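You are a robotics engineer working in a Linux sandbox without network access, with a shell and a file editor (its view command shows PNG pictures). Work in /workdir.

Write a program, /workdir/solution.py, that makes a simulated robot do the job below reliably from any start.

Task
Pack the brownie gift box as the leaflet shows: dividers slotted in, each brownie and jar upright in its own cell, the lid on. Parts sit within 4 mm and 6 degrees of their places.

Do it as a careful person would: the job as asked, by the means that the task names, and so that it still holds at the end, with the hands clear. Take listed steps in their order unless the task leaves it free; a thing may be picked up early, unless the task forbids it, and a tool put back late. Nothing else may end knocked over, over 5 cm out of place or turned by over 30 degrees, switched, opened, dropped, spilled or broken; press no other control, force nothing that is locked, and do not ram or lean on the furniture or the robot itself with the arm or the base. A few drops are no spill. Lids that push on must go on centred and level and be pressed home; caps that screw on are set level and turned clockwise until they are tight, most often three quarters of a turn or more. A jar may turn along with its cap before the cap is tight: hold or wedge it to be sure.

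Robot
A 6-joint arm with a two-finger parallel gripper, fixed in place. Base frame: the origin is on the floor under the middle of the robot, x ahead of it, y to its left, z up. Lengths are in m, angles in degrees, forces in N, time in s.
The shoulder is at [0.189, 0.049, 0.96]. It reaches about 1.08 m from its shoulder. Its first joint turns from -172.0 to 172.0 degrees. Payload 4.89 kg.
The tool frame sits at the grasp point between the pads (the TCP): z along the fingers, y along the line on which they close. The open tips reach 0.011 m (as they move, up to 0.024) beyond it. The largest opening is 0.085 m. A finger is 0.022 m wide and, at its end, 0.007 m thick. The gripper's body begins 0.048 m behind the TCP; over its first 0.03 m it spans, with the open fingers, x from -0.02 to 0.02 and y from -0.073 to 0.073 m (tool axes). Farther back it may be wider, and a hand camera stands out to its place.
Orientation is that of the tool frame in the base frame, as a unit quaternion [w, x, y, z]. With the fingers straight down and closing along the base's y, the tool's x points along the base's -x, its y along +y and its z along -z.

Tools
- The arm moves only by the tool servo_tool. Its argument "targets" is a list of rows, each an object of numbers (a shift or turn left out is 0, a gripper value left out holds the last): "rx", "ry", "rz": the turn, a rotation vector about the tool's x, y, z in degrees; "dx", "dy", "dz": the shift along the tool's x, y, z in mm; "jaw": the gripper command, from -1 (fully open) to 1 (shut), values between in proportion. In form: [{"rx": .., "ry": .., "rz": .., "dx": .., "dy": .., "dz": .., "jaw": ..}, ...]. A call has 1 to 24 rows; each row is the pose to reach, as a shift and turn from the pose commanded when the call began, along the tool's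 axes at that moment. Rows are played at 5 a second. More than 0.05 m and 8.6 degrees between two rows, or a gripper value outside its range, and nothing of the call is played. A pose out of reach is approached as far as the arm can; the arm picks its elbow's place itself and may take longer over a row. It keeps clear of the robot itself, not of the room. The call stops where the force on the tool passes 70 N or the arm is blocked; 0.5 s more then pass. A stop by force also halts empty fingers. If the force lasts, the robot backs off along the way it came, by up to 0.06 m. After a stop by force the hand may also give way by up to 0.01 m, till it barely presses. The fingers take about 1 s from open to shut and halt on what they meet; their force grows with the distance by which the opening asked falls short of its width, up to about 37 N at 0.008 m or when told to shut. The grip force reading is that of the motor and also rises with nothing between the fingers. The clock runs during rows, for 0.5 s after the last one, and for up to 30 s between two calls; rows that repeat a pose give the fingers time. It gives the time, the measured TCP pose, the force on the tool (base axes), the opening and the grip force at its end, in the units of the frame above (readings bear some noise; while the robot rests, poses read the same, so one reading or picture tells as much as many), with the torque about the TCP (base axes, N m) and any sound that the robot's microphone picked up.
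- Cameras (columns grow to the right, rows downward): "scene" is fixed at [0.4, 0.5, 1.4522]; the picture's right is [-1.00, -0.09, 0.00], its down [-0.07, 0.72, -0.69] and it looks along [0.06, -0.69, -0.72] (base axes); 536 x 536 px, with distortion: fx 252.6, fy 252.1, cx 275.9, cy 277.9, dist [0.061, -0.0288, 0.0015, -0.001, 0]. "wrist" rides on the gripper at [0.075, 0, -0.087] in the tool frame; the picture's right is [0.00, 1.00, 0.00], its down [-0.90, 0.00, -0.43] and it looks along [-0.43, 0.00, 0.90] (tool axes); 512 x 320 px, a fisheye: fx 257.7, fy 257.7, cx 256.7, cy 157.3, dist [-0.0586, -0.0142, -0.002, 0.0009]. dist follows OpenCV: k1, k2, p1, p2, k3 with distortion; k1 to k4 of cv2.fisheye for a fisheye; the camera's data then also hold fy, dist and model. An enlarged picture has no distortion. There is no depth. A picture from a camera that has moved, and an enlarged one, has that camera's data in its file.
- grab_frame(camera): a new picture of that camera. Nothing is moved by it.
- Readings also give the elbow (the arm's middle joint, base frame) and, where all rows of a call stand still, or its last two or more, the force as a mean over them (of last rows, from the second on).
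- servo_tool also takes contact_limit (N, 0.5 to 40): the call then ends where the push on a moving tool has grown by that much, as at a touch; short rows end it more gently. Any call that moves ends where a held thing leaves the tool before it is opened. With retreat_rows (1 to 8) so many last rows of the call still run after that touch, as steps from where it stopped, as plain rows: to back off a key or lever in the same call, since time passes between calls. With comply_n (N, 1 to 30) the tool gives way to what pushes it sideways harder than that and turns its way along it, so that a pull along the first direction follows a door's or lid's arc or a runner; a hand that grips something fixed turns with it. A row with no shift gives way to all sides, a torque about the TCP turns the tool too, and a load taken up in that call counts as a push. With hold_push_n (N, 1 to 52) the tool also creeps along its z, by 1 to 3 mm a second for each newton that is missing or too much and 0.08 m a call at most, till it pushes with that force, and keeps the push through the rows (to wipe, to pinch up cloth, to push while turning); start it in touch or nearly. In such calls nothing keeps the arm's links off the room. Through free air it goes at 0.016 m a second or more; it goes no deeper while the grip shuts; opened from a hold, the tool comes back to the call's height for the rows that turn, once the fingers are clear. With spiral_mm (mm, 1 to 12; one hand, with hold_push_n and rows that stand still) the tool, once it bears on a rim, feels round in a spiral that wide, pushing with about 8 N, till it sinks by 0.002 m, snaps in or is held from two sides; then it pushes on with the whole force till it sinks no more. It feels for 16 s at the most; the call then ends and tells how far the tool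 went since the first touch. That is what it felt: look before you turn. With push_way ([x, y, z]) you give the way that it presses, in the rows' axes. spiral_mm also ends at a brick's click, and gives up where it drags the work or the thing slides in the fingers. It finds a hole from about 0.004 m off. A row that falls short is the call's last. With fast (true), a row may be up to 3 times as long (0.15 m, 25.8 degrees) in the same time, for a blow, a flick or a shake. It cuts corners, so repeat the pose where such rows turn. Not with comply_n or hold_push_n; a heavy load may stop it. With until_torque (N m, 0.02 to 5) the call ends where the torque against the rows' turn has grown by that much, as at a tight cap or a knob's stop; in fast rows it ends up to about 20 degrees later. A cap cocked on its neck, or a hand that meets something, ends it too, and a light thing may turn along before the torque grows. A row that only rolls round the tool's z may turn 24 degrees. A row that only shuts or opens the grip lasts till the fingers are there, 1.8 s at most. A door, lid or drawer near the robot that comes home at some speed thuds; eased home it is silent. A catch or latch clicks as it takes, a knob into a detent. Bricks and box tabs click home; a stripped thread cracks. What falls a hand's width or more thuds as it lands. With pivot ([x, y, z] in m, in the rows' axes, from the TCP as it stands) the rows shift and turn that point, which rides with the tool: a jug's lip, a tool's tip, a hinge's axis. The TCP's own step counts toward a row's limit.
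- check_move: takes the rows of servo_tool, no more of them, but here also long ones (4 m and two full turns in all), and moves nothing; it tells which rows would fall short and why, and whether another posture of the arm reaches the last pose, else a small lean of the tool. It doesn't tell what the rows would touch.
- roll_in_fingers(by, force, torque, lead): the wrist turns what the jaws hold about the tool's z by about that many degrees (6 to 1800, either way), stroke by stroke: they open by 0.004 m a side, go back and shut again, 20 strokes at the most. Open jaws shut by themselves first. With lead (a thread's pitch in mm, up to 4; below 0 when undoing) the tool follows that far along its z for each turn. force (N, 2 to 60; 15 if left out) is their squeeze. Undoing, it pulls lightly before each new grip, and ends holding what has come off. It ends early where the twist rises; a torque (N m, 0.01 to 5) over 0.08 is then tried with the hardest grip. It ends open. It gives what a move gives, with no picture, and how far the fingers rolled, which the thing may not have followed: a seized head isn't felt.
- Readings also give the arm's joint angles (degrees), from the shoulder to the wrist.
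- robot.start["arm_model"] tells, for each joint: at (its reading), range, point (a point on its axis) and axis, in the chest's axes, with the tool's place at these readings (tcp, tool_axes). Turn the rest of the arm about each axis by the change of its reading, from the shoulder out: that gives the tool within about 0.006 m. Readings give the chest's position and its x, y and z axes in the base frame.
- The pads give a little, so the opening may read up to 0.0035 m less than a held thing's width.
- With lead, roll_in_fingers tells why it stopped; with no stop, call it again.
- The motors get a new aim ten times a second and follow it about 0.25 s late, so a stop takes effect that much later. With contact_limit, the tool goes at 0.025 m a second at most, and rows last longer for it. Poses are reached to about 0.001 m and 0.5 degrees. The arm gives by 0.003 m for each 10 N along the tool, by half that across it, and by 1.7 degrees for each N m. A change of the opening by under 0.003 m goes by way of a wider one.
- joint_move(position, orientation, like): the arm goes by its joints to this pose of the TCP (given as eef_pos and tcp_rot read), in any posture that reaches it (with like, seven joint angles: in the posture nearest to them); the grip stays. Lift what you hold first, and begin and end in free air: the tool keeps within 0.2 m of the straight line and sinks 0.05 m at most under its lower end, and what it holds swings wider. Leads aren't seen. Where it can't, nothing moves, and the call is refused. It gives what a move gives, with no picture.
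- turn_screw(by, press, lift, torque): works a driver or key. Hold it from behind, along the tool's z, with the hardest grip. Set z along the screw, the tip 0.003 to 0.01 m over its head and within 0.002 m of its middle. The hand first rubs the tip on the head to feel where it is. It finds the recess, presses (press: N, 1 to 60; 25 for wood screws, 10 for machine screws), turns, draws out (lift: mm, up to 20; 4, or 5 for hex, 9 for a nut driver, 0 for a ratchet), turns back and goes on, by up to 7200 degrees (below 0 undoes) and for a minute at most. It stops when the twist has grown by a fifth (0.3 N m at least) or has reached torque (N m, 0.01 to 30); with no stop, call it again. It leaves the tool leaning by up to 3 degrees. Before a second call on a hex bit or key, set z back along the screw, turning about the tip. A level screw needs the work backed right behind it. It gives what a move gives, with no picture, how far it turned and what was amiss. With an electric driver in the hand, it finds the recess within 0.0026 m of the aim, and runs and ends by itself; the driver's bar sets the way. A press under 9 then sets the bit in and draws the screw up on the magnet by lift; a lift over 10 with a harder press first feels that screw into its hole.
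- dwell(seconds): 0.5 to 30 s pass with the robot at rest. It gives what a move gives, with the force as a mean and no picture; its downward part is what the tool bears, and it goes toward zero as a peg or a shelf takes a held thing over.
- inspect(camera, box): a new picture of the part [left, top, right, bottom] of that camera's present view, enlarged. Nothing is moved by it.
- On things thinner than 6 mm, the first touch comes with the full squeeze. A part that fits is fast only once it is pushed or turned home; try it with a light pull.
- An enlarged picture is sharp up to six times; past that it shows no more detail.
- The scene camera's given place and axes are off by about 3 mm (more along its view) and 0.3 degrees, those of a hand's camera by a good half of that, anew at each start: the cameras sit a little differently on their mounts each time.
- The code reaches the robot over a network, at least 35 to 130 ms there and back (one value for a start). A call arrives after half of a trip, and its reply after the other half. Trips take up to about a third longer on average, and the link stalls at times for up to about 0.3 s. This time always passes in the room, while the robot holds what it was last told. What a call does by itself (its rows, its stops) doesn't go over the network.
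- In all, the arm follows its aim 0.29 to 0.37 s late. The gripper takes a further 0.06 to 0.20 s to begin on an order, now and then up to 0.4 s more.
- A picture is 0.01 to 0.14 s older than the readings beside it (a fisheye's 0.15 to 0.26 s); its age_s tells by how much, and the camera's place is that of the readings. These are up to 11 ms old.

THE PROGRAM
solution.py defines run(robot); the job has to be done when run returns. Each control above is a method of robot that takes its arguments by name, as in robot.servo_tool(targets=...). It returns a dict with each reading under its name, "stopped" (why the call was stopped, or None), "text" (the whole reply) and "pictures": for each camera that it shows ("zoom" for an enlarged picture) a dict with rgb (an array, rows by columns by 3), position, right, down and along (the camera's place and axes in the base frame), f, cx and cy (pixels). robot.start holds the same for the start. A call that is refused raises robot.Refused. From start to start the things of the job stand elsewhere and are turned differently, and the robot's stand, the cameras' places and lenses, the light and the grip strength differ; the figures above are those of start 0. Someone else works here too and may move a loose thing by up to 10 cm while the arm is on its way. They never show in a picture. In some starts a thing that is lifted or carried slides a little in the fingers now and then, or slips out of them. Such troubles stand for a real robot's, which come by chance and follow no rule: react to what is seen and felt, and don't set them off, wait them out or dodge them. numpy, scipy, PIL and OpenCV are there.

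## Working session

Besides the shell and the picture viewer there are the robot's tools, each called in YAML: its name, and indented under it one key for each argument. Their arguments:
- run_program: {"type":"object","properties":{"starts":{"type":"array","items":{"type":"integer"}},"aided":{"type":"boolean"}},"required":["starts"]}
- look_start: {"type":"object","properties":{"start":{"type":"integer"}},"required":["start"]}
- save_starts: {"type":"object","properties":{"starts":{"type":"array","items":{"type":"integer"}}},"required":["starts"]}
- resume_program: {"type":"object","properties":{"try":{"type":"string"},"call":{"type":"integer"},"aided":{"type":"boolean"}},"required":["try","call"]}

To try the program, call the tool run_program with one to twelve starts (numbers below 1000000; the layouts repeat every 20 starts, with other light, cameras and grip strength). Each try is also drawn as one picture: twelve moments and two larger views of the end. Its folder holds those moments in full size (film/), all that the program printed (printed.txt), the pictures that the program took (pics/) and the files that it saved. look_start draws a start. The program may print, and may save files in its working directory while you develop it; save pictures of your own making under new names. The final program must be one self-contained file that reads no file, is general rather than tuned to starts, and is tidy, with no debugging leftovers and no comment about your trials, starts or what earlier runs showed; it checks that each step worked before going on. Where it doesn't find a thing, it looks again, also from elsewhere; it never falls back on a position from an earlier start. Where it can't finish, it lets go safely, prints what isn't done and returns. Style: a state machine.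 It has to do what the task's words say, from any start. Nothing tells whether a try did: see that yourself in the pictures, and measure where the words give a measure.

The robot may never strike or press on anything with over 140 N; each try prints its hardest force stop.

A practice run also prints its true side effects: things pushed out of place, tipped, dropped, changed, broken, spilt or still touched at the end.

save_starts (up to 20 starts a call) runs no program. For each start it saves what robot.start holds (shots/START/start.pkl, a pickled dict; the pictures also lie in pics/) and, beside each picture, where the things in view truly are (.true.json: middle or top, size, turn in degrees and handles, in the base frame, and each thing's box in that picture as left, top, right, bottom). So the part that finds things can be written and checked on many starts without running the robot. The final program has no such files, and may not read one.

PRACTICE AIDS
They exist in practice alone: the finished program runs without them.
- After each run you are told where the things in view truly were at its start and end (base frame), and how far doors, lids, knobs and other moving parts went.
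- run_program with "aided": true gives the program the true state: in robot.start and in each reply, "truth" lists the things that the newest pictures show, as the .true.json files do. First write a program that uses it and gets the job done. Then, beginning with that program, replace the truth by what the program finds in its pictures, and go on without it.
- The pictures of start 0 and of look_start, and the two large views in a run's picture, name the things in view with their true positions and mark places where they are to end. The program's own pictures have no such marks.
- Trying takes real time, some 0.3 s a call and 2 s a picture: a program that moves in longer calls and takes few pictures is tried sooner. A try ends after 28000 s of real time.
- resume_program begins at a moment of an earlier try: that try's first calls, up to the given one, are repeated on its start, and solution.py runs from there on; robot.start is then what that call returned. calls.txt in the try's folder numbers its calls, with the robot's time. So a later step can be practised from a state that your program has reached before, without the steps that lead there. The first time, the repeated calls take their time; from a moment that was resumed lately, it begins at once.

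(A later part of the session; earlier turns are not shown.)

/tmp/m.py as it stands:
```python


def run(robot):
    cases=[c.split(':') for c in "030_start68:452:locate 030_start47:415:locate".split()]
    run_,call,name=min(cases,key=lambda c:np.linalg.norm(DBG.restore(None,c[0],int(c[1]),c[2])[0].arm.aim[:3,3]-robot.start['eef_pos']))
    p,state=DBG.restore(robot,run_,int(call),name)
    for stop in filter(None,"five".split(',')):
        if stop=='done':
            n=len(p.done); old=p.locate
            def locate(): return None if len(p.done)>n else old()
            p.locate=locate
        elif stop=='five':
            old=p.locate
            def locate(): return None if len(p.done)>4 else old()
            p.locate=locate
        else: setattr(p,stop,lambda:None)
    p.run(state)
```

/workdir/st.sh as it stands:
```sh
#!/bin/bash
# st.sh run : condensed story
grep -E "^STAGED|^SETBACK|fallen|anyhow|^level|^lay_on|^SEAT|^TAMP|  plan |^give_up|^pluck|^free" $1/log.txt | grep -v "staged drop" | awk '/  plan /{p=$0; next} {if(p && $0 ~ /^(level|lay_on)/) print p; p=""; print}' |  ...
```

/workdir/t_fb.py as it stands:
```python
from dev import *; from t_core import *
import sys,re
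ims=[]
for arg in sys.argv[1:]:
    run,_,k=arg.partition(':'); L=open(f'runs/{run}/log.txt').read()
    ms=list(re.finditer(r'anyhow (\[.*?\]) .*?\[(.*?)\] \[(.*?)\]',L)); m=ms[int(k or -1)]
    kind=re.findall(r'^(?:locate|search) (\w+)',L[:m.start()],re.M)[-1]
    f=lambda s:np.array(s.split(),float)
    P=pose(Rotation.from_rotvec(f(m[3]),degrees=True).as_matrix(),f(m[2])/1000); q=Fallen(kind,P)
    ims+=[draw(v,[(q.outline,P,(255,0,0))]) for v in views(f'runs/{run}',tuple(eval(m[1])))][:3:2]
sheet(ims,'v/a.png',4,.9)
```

```bash
cd /workdir; for r in runs/039*; do echo == $r $(cat $r/printed.txt | cut -c1-60); ./st.sh $r | grep -v "anyhow\|fallen\| plan" | cut -c1-110; grep -c ^push_out $r/log.txt; done
```

```text
== runs/039_start12 Not done: short divider, short divider, jar, jar, toffee bro
STAGED 0 0.85
lay_on_wall long #122
level long #153
SEAT 255 long 0.8 0.4 0.1 0 
STAGED 1 0.71
lay_on_wall long #251
level long #281
SEAT 427 long 0.7 -0.5 -0.3 0 
STAGED 2 0.62
SEAT 583 shor 0.9 0.6 -0.2 0 
STAGED 3 0.17
SETBACK 677.6 grasp short the fingers did not close on the part None [-26. 148. 40.]
SETBACK 776.9 grasp short the fingers did not close on the part None [-10. 146. 40.]
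SETBACK 872.0 grasp short the fingers did not close on the part None [-96. 143. 36.]
SETBACK 1072.8 search short the part is nowhere to be seen None [ 58. 172. 165.]
SETBACK 1159.8 locate short the part is not where it was None [ 56. 163. 203.]
SETBACK 1243.5 locate short the part is not where it was None [ 62. 163. 203.]
SETBACK 1356.1 search short the part is nowhere to be seen None [ 58. 171. 166.]
SETBACK 1471.9 search short the part is nowhere to be seen None [ 57. 170. 165.]
SETBACK 1560.0 locate short the part is not where it was None [ 61. 163. 203.]
SETBACK 1646.4 locate short the part is not where it was None [ 61. 163. 203.]
give_up short #1185
1
== runs/039_start41 Not done: short divider, short divider, jar, jar, toffee bro
STAGED 0 0.27
lay_on_wall long #157
level long #191
SEAT 286 long 0.8 -0.5 0.3 0 
STAGED 1 0.38
lay_on_wall long #306
level long #339
SEAT 480 long 0.8 -0.4 -0.4 0 
STAGED 2 0.64
level short #454
SEAT 635 shor 0.9 -0.1 -0.4 0 
STAGED 3 0.4
lay_on_wall short #569
SETBACK 778.2 locate short the part is not where it was None [ -7. -85. 203.]
SETBACK 884.9 grasp short the fingers did not close on the part None [ 40. 132. 52.]
lay_on_wall short #699
SETBACK 945.8 locate short the part is not where it was None [ -6. -85. 203.]
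lay_on_wall short #802
SETBACK 1069.8 locate short the part is not where it was None [ -7. -86. 203.]
lay_on_wall short #897
SETBACK 1184.0 locate short the part is not where it was None [ -6. -86. 202.]
lay_on_wall short #999
SETBACK 1320.8 locate short the part is not where it was None [ -7. -84. 203.]
lay_on_wall short #1093
SETBACK 1439.3 locate short the part is not where it was None [ -6. -85. 203.]
lay_on_wall short #1196
SETBACK 1567.7 locate short the part is not where it was None [ -6. -86. 203.]
lay_on_wall short #1291
SETBACK 1684.1 locate short the part is not where it was None [ -6. -85. 203.]
lay_on_wall short #1393
SETBACK 1821.3 locate short the part is not where it was None [ -6. -86. 203.]
lay_on_wall short #1487
SETBACK 1946.8 locate short the part is not where it was None [ -7. -86. 203.]
give_up short #1509
0
== runs/039_start76 The box is packed and its lid is on.
STAGED 0 0.6
level long #119
SEAT 215 long 0.8 -0.1 -0.1 0 
STAGED 1 0.69
lay_on_wall long #215
level long #248
SEAT 401 long 0.8 0.5 0.0 0 
STAGED 2 0.19
SETBACK 506.1 grasp short the fingers did not close on the part None [-19. 222. 60.]
SETBACK 544.2 grasp short the fingers did not close on the part None [-17. 215. 60.]
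SETBACK 567.1 locate short the part is not where it was None [-25. 240. 203.]
SEAT 676 shor 0.9 0.1 0.4 0 
STAGED 3 0.77
lay_on_wall short #542
level short #577
SEAT 856 shor 0.9 0.9 0.4 0 
lay_on_wall short #655
level short #692
STAGED 4 0
level short #765
SEAT 1108 shor 1.0 -0.0 -0.0 0 
0
== runs/039_start84 Not done: short divider, short divider, jar, jar, toffee bro
STAGED 0 0.53
level long #121
SETBACK 196.2 align long the part is not seen in the fingers None [-37. -23. 111.]
level long #132
SEAT 228 long 0.8 -0.3 -0.5 0 
STAGED 1 0.44
SETBACK 328.2 grasp long the fingers did not close on the part None [-34. 162. 34.]
lay_on_wall long #257
level long #287
SEAT 437 long 0.8 -0.2 0.2 0 
STAGED 2 0.71
level short #384
SEAT 571 shor 0.9 -0.3 -0.5 0 
STAGED 3 0.36
SETBACK 676.6 grasp short the fingers did not close on the part None [-73. 156. 27.]
SETBACK 710.7 grasp short the fingers did not close on the part None [-92. 160. 27.]
SETBACK 747.4 grasp short the fingers did not close on the part None [-55. 156. 27.]
SETBACK 754.1 push_out short there is no room for the fingers None [-43. 131. 203.]
SETBACK 810.8 push_out short there is no room for the fingers None [-26. 169. 204.]
SETBACK 869.8 push_out short there is no room for the fingers None [-26. 168. 204.]
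SETBACK 928.1 push_out short there is no room for the fingers None [-26. 166. 204.]
SETBACK 984.4 push_out short there is no room for the fingers None [-26. 171. 204.]
SETBACK 1041.0 push_out short there is no room for the fingers None [-26. 171. 203.]
SETBACK 1100.5 push_out short there is no room for the fingers None [-25. 170. 205.]
SETBACK 1159.7 push_out short there is no room for the fingers None [-26. 167. 205.]
give_up short #1048
8
== runs/039_start90 Not done: long divider, short divider, short divider, short
STAGED 0 0.73
lay_on_wall long #131
level long #165
SEAT 251 long 0.9 -0.4 -0.4 0 
STAGED 1 0.94
SEAT 279 long 0.4 -0.5 0.2 0 
SEAT 283 long 0.1 0.6 -0.8 0 
SEAT 288 long 0.4 -0.5 0.1 0 
SETBACK 287.5 check long the part is not in its place None [ 0. -41. 197.]
level long #289
SETBACK 389.9 carry long a move was cut short stopped in row 1: the held thi [-77. 49. 112.]
level long #362
SETBACK 482.9 carry long a move was cut short stopped in row 1: the held thi [-77. 24. 112.]
SETBACK 579.0 grasp long a move was cut short stopped in row 5: the held thi [-77. 24. 159.]
SETBACK 674.8 grasp long the fingers did not close on the part None [-98. -93. 72.]
SETBACK 696.0 grasp long there is no room for the fingers None [-108. 17. 202.]
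SETBACK 701.2 push_out long there is no room for the fingers None [-133. 11. 202.]
SETBACK 757.9 push_out long there is no room for the fingers None [ 60. -344. 166.]
SETBACK 815.1 push_out long there is no room for the fingers None [ 64. -333. 165.]
SETBACK 936.6 grasp long the fingers did not close on the part None [ -99. -117. 68.]
give_up long #820
4
```

```bash
cd /workdir; awk '/^lay_on_wall short #569/,/^SETBACK 778/' runs/039_start41/log.txt | grep -v "route\|view" | cut -c1-150; echo; awk '/^STAGED 3 0.36/,/^SETBACK 754/' runs/039_start84/log.txt | grep -A9 "^grasp\|^push_out" | grep -v "route\|view" | cut -c1-190; python t_fb.py 039_start84:-1 039_start90:-1
```

```text
lay_on_wall short #569
      plan short 6.0 (4.5, 0.0, 0.0, 0.0, -45.0, 0.03, 0.003, 0.02, 0.0, 0.015)
put_back short #571
    t756.0 n3 [752.2 -11.3 855.6] err[ 0.1 -0.6 -0.2] F[-0.01, -0.25, 0.34] T[0.03, 0.0, 0.03] w26.8 g0.0    
    t759.2 n12 [ 788.5 -243.8  882.8] err[ 2.2  0.5 -0.5] F[-0.17, 0.06, 0.38] T[-0.01, 0.0, -0.01] w26.8 g0.0    
    t763.3 n19 [ 786.4 -244.5  812.2] err[ 0.1 -0.2  1.9] F[1.3, -0.4, -0.1] T[-0.01, 0.01, -0.01] w26.8 g0.4 {'contact_limit': 3}  stopped in row 18:
    t765.0 n3 [ 786.4 -244.5  812.2] err[0. 0. 0.] F[-0.1, -0.1, 0.12] T[0.0, -0.02, -0.05] w44.8 g0.2    
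    t767.1 n7 [ 786.9 -245.2  855.4] err[ 0.5 -0.7 -0.4] F[0.01, 0.15, 0.07] T[0.02, 0.0, -0.03] w44.8 g0.0    
locate short #577
      plan short 6.0 (4.5, 0.0, 0.0, 0.0, -45.0, 0.03, 0.003, 0.02, 0.0, 0.015)
      plan short 4.1 (0.0, 0.0, 0.0, 0.0, 0.0, 0.016, 0.003, 0.018, 0.0, 0.0)
    t770.8 n14 [ 704.5 -262.4  943.3] err[-0.5  0.2  0.3] F[-0.18, 0.06, 0.19] T[0.0, 0.03, 0.02] w84.8 g0.1    
    t774.5 n14 [ 692.4 -245.   943.4] err[-0.  -0.1  0.4] F[0.01, 0.09, -0.2] T[0.01, 0.03, 0.0] w84.8 g0.0    
    t778.2 n14 [ 704.2 -226.9  943.2] err[-0.6  0.2  0.2] F[0.06, -0.16, 0.13] T[0.01, 0.0, -0.05] w84.8 g0.0    
      anyhow [101, 102, 103] 0.42 0.23 0.13 [ 700.  -240.5  764.7] [-0.8 -6.6 -2.3] lean 7
SETBACK 778.2 locate short the part is not where it was None [ -7. -85. 203.]

grasp short #474
      plan short 1.7 (15.75, 180.0, 0.0, 0.0, -74.997, 0.045, 0.034, 0.013, 0.053, 0.018)
    t668.5 n12 [585.5 114.8 843.7] err[-0.  -0.1  0.1] F[0.13, -0.31, -0.19] T[0.01, -0.01, -0.03] w44.6 g0.1    
    t670.7 n6 [584.8 114.5 797.6] err[-0.6 -0.4 -1. ] F[0.02, -0.13, -0.23] T[-0.01, 0.01, -0.02] w44.6 g0.1    
    t672.9 n3 [586.9 114.6 772.6] err[ 1.6 -0.3 -1. ] F[0.25, -0.03, -0.25] T[-0.04, -0.01, 0.01] w44.6 g0.1 {'contact_limit': 6}   
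    t675.0 n12 [585.8 115.4 765.9] err[0.6 0.5 7.8] F[0.2, -0.9, 0.4] T[-0.05, 0.0, -0.01] w44.6 g0.2 {'contact_limit': 3}  stopped in row 7: the force on the tool changed by as much as was 
    t676.6 n3 [585.7 115.2 766.8] err[-0.1 -0.2  0.9] F[-0.23, -0.65, 2.23] T[0.02, 0.02, 0.0] w29.9 g0.7    
SETBACK 676.6 grasp short the fingers did not close on the part None [-73. 156.  27.]
--
grasp short #504
      plan short 6.7 (16.333, 180.0, 0.0, 0.0, -75.991, 0.045, 0.034, 0.013, 0.07, 0.018)
    t702.5 n12 [568.2 122.1 843.2] err[-0.4  1.1  0.3] F[-0.16, -0.07, 0.1] T[0.01, 0.01, 0.0] w45.0 g0.1    
    t704.7 n6 [568.8 120.2 798.2] err[ 0.2 -0.8  0.3] F[0.31, -0.25, -0.07] T[-0.02, 0.0, 0.01] w45.0 g0.0    
    t706.9 n3 [567.8 120.2 772.7] err[-0.9 -0.8 -0.2] F[0.33, 0.01, -0.13] T[0.02, 0.01, -0.01] w45.0 g0.2 {'contact_limit': 6}   
    t708.9 n12 [566.9 120.2 765.9] err[-1.8 -0.7  8.2] F[0.2, -0.6, -0.2] T[0.0, 0.01, -0.01] w45.0 g0.2 {'contact_limit': 3}  stopped in row 7: the force on the tool changed by as much as w
    t710.7 n3 [567.2 119.4 766.5] err[ 0.3 -0.8  0.6] F[-0.19, 0.57, 1.43] T[0.04, -0.01, 0.05] w30.3 g0.9    
SETBACK 710.7 grasp short the fingers did not close on the part None [-92. 160.  27.]
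--
grasp short #535
      plan short 1.2 (15.167, 180.0, 0.0, 0.0, -76.046, 0.045, 0.034, 0.013, 0.035, 0.018)
    t739.3 n12 [603.2 113.9 844.2] err[-0.1 -0.7  1. ] F[-0.26, 0.08, -0.05] T[0.0, 0.0, 0.03] w44.8 g0.1    
    t741.4 n6 [603.5 114.  796.9] err[ 0.3 -0.6 -1.3] F[-0.13, -0.07, -0.03] T[-0.02, 0.0, -0.02] w44.8 g0.0    
    t743.6 n3 [604.7 115.  773.9] err[1.6 0.4 0.7] F[-0.06, 0.13, -0.3] T[0.01, 0.0, 0.01] w44.8 g0.0 {'contact_limit': 6}   
    t745.6 n12 [603.6 115.4 766. ] err[0.5 0.8 8. ] F[0.7, -1.3, 0.5] T[-0.04, 0.0, 0.02] w45.6 g0.4 {'contact_limit': 3}  stopped in row 7: the force on the tool changed by as much as was a
    t747.4 n3 [603.8 115.3 766.6] err[ 0.2 -0.1  0.6] F[-0.25, -0.71, 2.48] T[0.02, 0.02, 0.0] w30.4 g0.1    
SETBACK 747.4 grasp short the fingers did not close on the part None [-55. 156.  27.]
--
push_out short #554
      push 1 [ 0.00981438 -0.0019178   0.        ] [np.int64(1), np.int64(1), -1, np.int64(1), np.int64(1), np.int64(1), -1, np.int64(1), np.int64(1), np.int64(1), -1, np.int64(1), -1, -1, -
SETBACK 754.1 push_out short there is no room for the fingers None [-43. 131. 203.]
```

View /workdir/v/a.png

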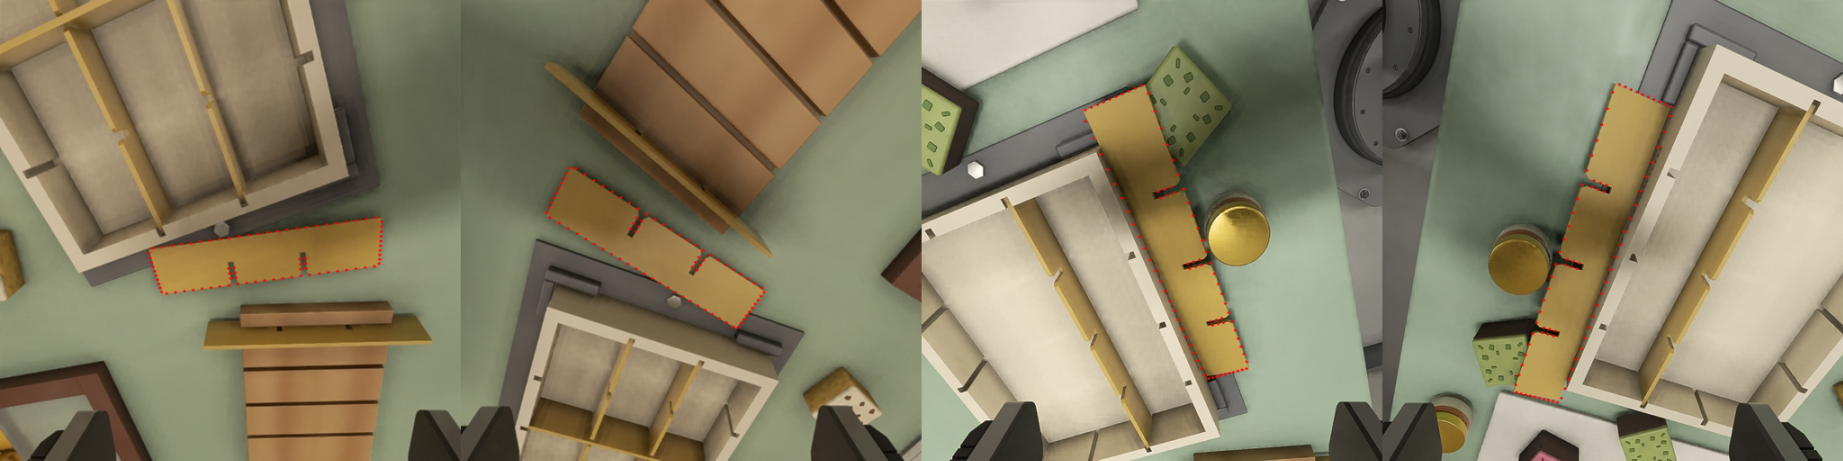

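```bash
cd /workdir; awk '/^SETBACK 287.5/,/^SETBACK 579/' runs/039_start90/log.txt | awk '/^grasp|^level|^carry/{p=1} /^recover|^search|^locate/{p=0} p||/anyhow/' | grep -v "route\|view" | cut -c1-170; awk '/^STAGED 3 0.4/,/^lay_on_wall short #569/' runs/039_start41/log.txt | grep -A10 "anyhow\|^grasp" | grep -v "route\|view" | tail -12 | cut -c1-170
```

```text
      anyhow [46, 47, 48] 0.84 0.77 0.92 [584.1 -38.1 802.4] [ 8.4 -9.  92.4] lean 11
      anyhow [51, 52, 53] 0.83 0.87 0.99 [584.3 -38.  801.5] [ 8.7 -9.1 92.5] lean 11
grasp long #279
      plan long 8.3 (4.0, 180.0, 0.0, 0.0, 0.0, 0.016, 0.003, 0.016, 0.05, 0.015)
    t369.9 n8 [581.5  -3.8 888. ] err[-0.4  0.5 -0.1] F[-0.04, -0.34, 0.48] T[0.0, -0.05, 0.0] w16.4 g0.0    
    t371.5 n3 [580.6   3.4 844.8] err[-1.3 -1.1  0.8] F[0.31, 0.12, -0.76] T[0.0, 0.01, 0.02] w16.4 g0.2    
    t373.6 n3 [581.9   8.5 820.5] err[ 0.  -0.9  1.1] F[-0.15, 0.02, -0.1] T[0.01, 0.02, -0.03] w16.4 g0.1 {'contact_limit': 6}   
    t375.5 n3 [581.8   8.5 820.5] err[-0.1 -0.9  1.1] F[0.05, 0.02, 0.24] T[-0.03, 0.02, -0.01] w2.9 g30.8    
    t376.8 n3 [581.8   8.5 820.5] err[-0.1 -0.9  1.1] F[0.31, 0.16, 0.04] T[-0.01, 0.0, 0.01] w2.9 g31.1    
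    t378.5 n5 [582.5   9.4 890.9] err[0.6 0.  1.5] F[1.1, 0.2, -0.4] T[0.01, 0.0, -0.02] w2.9 g31.1    
carry long #289
level long #289
    t380.6 n7 [482.5   9.8 855.3] err[ 0.   0.6 -1.1] F[-0.09, -0.02, -0.22] T[0.0, -0.02, 0.01] w2.9 g30.7    
    t383.4 n12 [482.    9.4 829.7] err[-0.5  0.2  3.3] F[0.1, 0.3, 1.0] T[-0.04, -0.01, 0.05] w2.9 g31.3 {'contact_limit': 4}  stopped in row 11: the force on the tool ch
    t384.7 n3 [482.    9.4 829.7] err[0. 0. 0.] F[0.04, 0.1, 0.25] T[0.02, 0.01, 0.02] w6.4 g0.1    
    t385.9 n3 [483.1   8.6 825.6] err[ 0.6 -0.6 -0.8] F[-0.07, 0.07, -0.13] T[-0.02, -0.02, -0.01] w6.4 g0.0 {'contact_limit': 8}   
    t387.6 n3 [483.    8.7 825.6] err[ 0.2 -0.2 -0.4] F[0.24, 0.04, -0.07] T[-0.01, -0.01, 0.02] w2.7 g30.7    
    t389.1 n4 [482.5   8.1 851.2] err[-0.3 -0.8  0.2] F[0.6, -0.1, 0.0] T[-0.03, -0.02, 0.01] w0.0 g25.7    
carry long #296
    t389.9 n7 [483.    7.9 851.2] err[-115.1   23.1    0.6] F[0.6, -0.5, -0.7] T[-0.04, 0.03, -0.01] w0.0 g26.2   stopped in row 1: the held thing left the tool; the comm
SETBACK 389.9 carry long a move was cut short stopped in row 1: the held thi [-77.  49. 112.]
      anyhow [61, 62, 63] 0.83 0.98 0.82 [483.2 -39.4 819.9] [-0.2 -0.1 90.6] lean 0
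      anyhow [64, 65, 66] 0.84 0.97 0.79 [483.  -39.4 820.1] [-0.2 -0.  90.6] lean 0
grasp long #353
      plan long 19.1 (0.0, 180.0, 0.0, 0.0, 0.0, 0.016, 0.003, 0.016, 0.025, 0.015)
    t463.3 n7 [482.6 -14.2 898.3] err[ 0.   0.  -0.1] F[0.09, 0.07, 0.28] T[-0.04, 0.0, -0.02] w16.0 g0.0    
    t464.7 n3 [481.3 -13.3 851. ] err[-1.4  1.  -2.4] F[0.54, -0.04, -0.41] T[0.02, 0.0, -0.02] w16.0 g0.1    
    t466.8 n3 [479.  -13.2 828.2] err[-3.8  1.2 -0.2] F[0.09, 0.13, -0.11] T[-0.02, -0.01, -0.02] w16.0 g0.1 {'contact_limit': 6}   
    t468.4 n3 [480.4 -14.2 828.4] err[-2.4  0.2 -0. ] F[-0.08, -0.1, 0.47] T[0.05, 0.0, -0.01] w2.8 g30.8    
    t469.7 n3 [480.4 -14.2 828.4] err[-2.4  0.2 -0. ] F[0.15, -0.16, 0.46] T[0.01, -0.01, -0.03] w2.8 g30.5    
    t471.4 n5 [481.7 -14.2 897.3] err[-1.1  0.2 -1.1] F[-0.2, -0.5, 0.2] T[0.0, 0.0, 0.0] w2.8 g30.8    
carry long #362
level long #362
    t472.8 n3 [482.6 -14.8 857.3] err[0.  1.  0.9] F[0.39, -0.07, -0.63] T[-0.01, -0.01, -0.01] w2.8 g30.5    
    t475.5 n12 [482.1 -15.6 828.3] err[-0.5  0.2  1.9] F[-0.1, 1.3, 0.8] T[0.02, -0.03, 0.02] w2.8 g30.7 {'contact_limit': 4}  stopped in row 11: the force on the tool ch
    t477.4 n3 [482.  -15.6 828.3] err[-0.1  0.   0. ] F[0.26, 0.11, 0.32] T[-0.01, 0.01, -0.01] w5.9 g0.1    
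    t478.7 n3 [483.  -16.2 827.1] err[ 0.4 -0.4  0.7] F[0.08, 0.07, -0.25] T[0.01, 0.01, 0.02] w5.9 g0.1 {'contact_limit': 8}   
    t480.6 n3 [482.9 -16.2 827.1] err[ 0.1 -0.2  0.3] F[-0.15, 0.02, 0.01] T[-0.02, -0.01, 0.0] w2.7 g30.0    
    t482.0 n4 [483.5 -17.1 850.7] err[ 0.7 -1.1 -1.1] F[0.8, -0.2, 0.1] T[0.02, -0.04, -0.02] w0.0 g27.4    
carry long #369
    t482.9 n7 [483.6 -17.1 850.6] err[-114.6   23.1   -1.5] F[0.1, 0.7, 0.1] T[0.0, 0.05, 0.01] w0.0 g27.3   stopped in row 1: the held thing left the tool; the commanded
SETBACK 482.9 carry long a move was cut short stopped in row 1: the held thi [-77.  24. 112.]
      anyhow [74, 75, 76] 0.85 0.98 0.83 [483.4 -42.1 820.5] [-0.3 -0.1 90.7] lean 0
      anyhow [79, 80, 81] 0.8 0.66 0.8 [483.4 -42.2 820.6] [-0.4 -0.  90.6] lean 0
grasp long #435
      plan long 19.5 (0.0, 180.0, 0.0, 0.0, 0.0, 0.016, 0.003, 0.016, 0.025, 0.015)
    t570.5 n7 [480.9 -16.6 898.1] err[-1.9  0.3 -0.8] F[0.06, 0.23, 0.05] T[0.01, 0.03, -0.02] w16.2 g0.1    
    t571.9 n3 [484.6 -19.8 855.2] err[ 1.6 -2.8  1.3] F[0.75, -0.31, -0.17] T[-0.03, 0.01, 0.01] w16.2 g0.1    
    t573.9 n3 [481.7 -17.8 829.8] err[-1.5 -0.7  0.9] F[-0.21, 0.17, -0.14] T[0.0, -0.01, -0.01] w16.2 g0.0 {'contact_limit': 6}   
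    t575.8 n3 [481.7 -17.8 829.8] err[-1.5 -0.7  0.9] F[-0.06, -0.24, 0.28] T[-0.03, -0.02, 0.01] w2.8 g30.8    
    t577.1 n3 [481.7 -17.8 829.8] err[-1.5 -0.7  0.9] F[-0.05, 0.16, -0.13] T[0.0, -0.02, -0.03] w2.8 g30.9    
    t579.0 n5 [483.9 -16.3 898.4] err[ 0.7  0.8 -0.5] F[1.0, 0.0, 0.5] T[0.02, 0.01, 0.04] w0.0 g25.6   stopped in row 5: the held thing left the tool; the commanded pose
SETBACK 579.0 grasp long a move was cut short stopped in row 5: the held thi [-77.  24. 159.]
      remeasure raspberry 1.0 0.97 [-0. -0.  0.] [ 0.  -0.1  0. ] z 0.0075 lean 0.3
--
      anyhow [98, 99, 100] 0.82 0.67 0.69 [677.1 -28.7 780.9] [12.3 -2.2 -2.4] lean 12
grasp short #560
      plan short 1.0 (18.333, 0.0, -20.0, 0.0, -62.0, 0.045, 0.031, 0.013, -0.07, 0.018)
    t745.2 n15 [776.8  44.6 829.3] err[-0.4  0.6 -0.1] F[0.11, 0.33, 0.1] T[0.02, 0.02, -0.02] w45.1 g0.0    
    t747.2 n6 [761.7  12.5 801.3] err[ 0.4  0.1 -0.2] F[0.17, -0.13, -0.17] T[0.02, -0.04, 0.0] w44.8 g0.1    
    t749.4 n3 [752.4  -5.8 787.1] err[-0.1 -0.7  1.1] F[0.0, -0.24, -0.27] T[0.01, -0.02, 0.02] w44.8 g0.0 {'contact_limit': 6}   
    t751.2 n14 [752.1 -10.7 782.1] err[-0.1  9.2  8.6] F[-0.4, -1.8, 0.7] T[-0.05, -0.02, 0.02] w45.2 g0.6 {'contact_limit': 3}  stopped in row 6: the force on the tool c
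    t752.9 n3 [752.7 -12.5 788. ] err[ 0.6 -1.8  5.9] F[-1.68, -5.09, 12.52] T[-0.45, 0.02, -0.03] w30.9 g8.1    
    t754.6 n5 [752.2 -11.5 852.5] err[ 0.1 -0.8  0.4] F[-0.7, -0.3, 0.6] T[-0.02, -0.02, -0.04] w26.8 g0.0    
carry short #569
```

```bash
cd /workdir && ls && wc -l src/* && cat build.sh final.sh ed.py mk.sh
```

```text
build.sh
dev.py
ed.py
ends.py
final.sh
holds.py
lib0.py
main_div.py
main_drop.py
main_probe.py
main_stage.py
main_survey.py
main_sw.py
main_tw.py
mk.sh
mont.py
pics
rep.sh
runs
shots
solution.py
src
src_012
src_013
src_014
src_027
src_030
src_old1
st.sh
start0
t1.py
t_bl.py
t_box.py
t_c.py
t_c2.py
t_c3.py
t_c4.py
t_c5.py
t_c6.py
t_c7.py
t_cal.py
t_col.py
t_conf.py
t_conf2.py
t_core.py
t_d.py
t_e.py
t_f.py
t_fa.py
t_fb.py
t_fit.py
t_g.py
t_go.py
t_h.py
t_i.py
t_i2.py
t_i3.py
t_j.py
t_j0.py
t_j2.py
t_k.py
t_k2.py
t_k3.py
t_l.py
t_l2.py
t_lid.py
t_m.py
t_mast.py
t_pl.py
t_r.py
t_s.py
t_s2.py
t_sc.py
t_sc2.py
t_shape.py
t_st.py
t_sy.py
t_tp.py
t_z.py
truth.py
v
     6 src/00_head.txt
    77 src/05_dbg.py
   119 src/10_geom.py
    99 src/20_arm.py
   165 src/30_view.py
   189 src/40_fit.py
   128 src/50_motion.py
   124 src/55_room.py
   382 src/60_parts.py
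   224 src/65_find.py
   220 src/70_bench.py
   481 src/80_job.py
  2214 total
#!/bin/bash
# build.sh [main]: development build
cd /workdir; cat src/10_geom.py src/05_dbg.py $(ls src/[2-9]*.py) $1 > solution.py; cp solution.py t_core.py
#!/bin/bash
# builds the clean program into $1 (default solution.py)
out=${1:-solution.py}
cat src/00_head.txt src/10_geom.py src/[2-9]*.py | grep -v '# DBG$' > $out
python -m py_compile $out && grep -c DBG $out; awk 'length>120{n++} END{print n+0, "long lines of", NR}' $out
python -m pyflakes $out 2>/dev/null
def sub(path,old,new,cnt=1):
    path='/workdir/src/'+path
    s=open(path).read(); assert s.count(old)>=1,(path,old[:60]); open(path,'w').write(s.replace(old,new,cnt))
def between(path,a,b,new):
    path='/workdir/src/'+path
    s=open(path).read(); i=s.index(a); j=s.index(b,i) if b else len(s); open(path,'w').write(s[:i]+new+s[j:])
#!/bin/bash
# mk.sh "stop,states" run:call:state ... : build a resuming program that picks its moment by the tool's place
stop=$1; shift
cat > /tmp/m.py <<EOF


def run(robot):
    cases=[c.split(':') for c in "$*".split()]
    run_,call,name=min(cases,key=lambda c:np.linalg.norm(DBG.restore(None,c[0],int(c[1]),c[2])[0].arm.aim[:3,3]-robot.start['eef_pos']))
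    p,state=DBG.restore(robot,run_,int(call),name)
    for stop in filter(None,"$stop".split(',')):
        if stop=='done':
            n=len(p.done); old=p.locate
            def locate(): return None if len(p.done)>n else old()
            p.locate=locate
        elif stop=='five':
            old=p.locate
            def locate(): return None if len(p.done)>4 else old()
            p.locate=locate
        else: setattr(p,stop,lambda:None)
    p.run(state)
EOF
./build.sh /tmp/m.py
```

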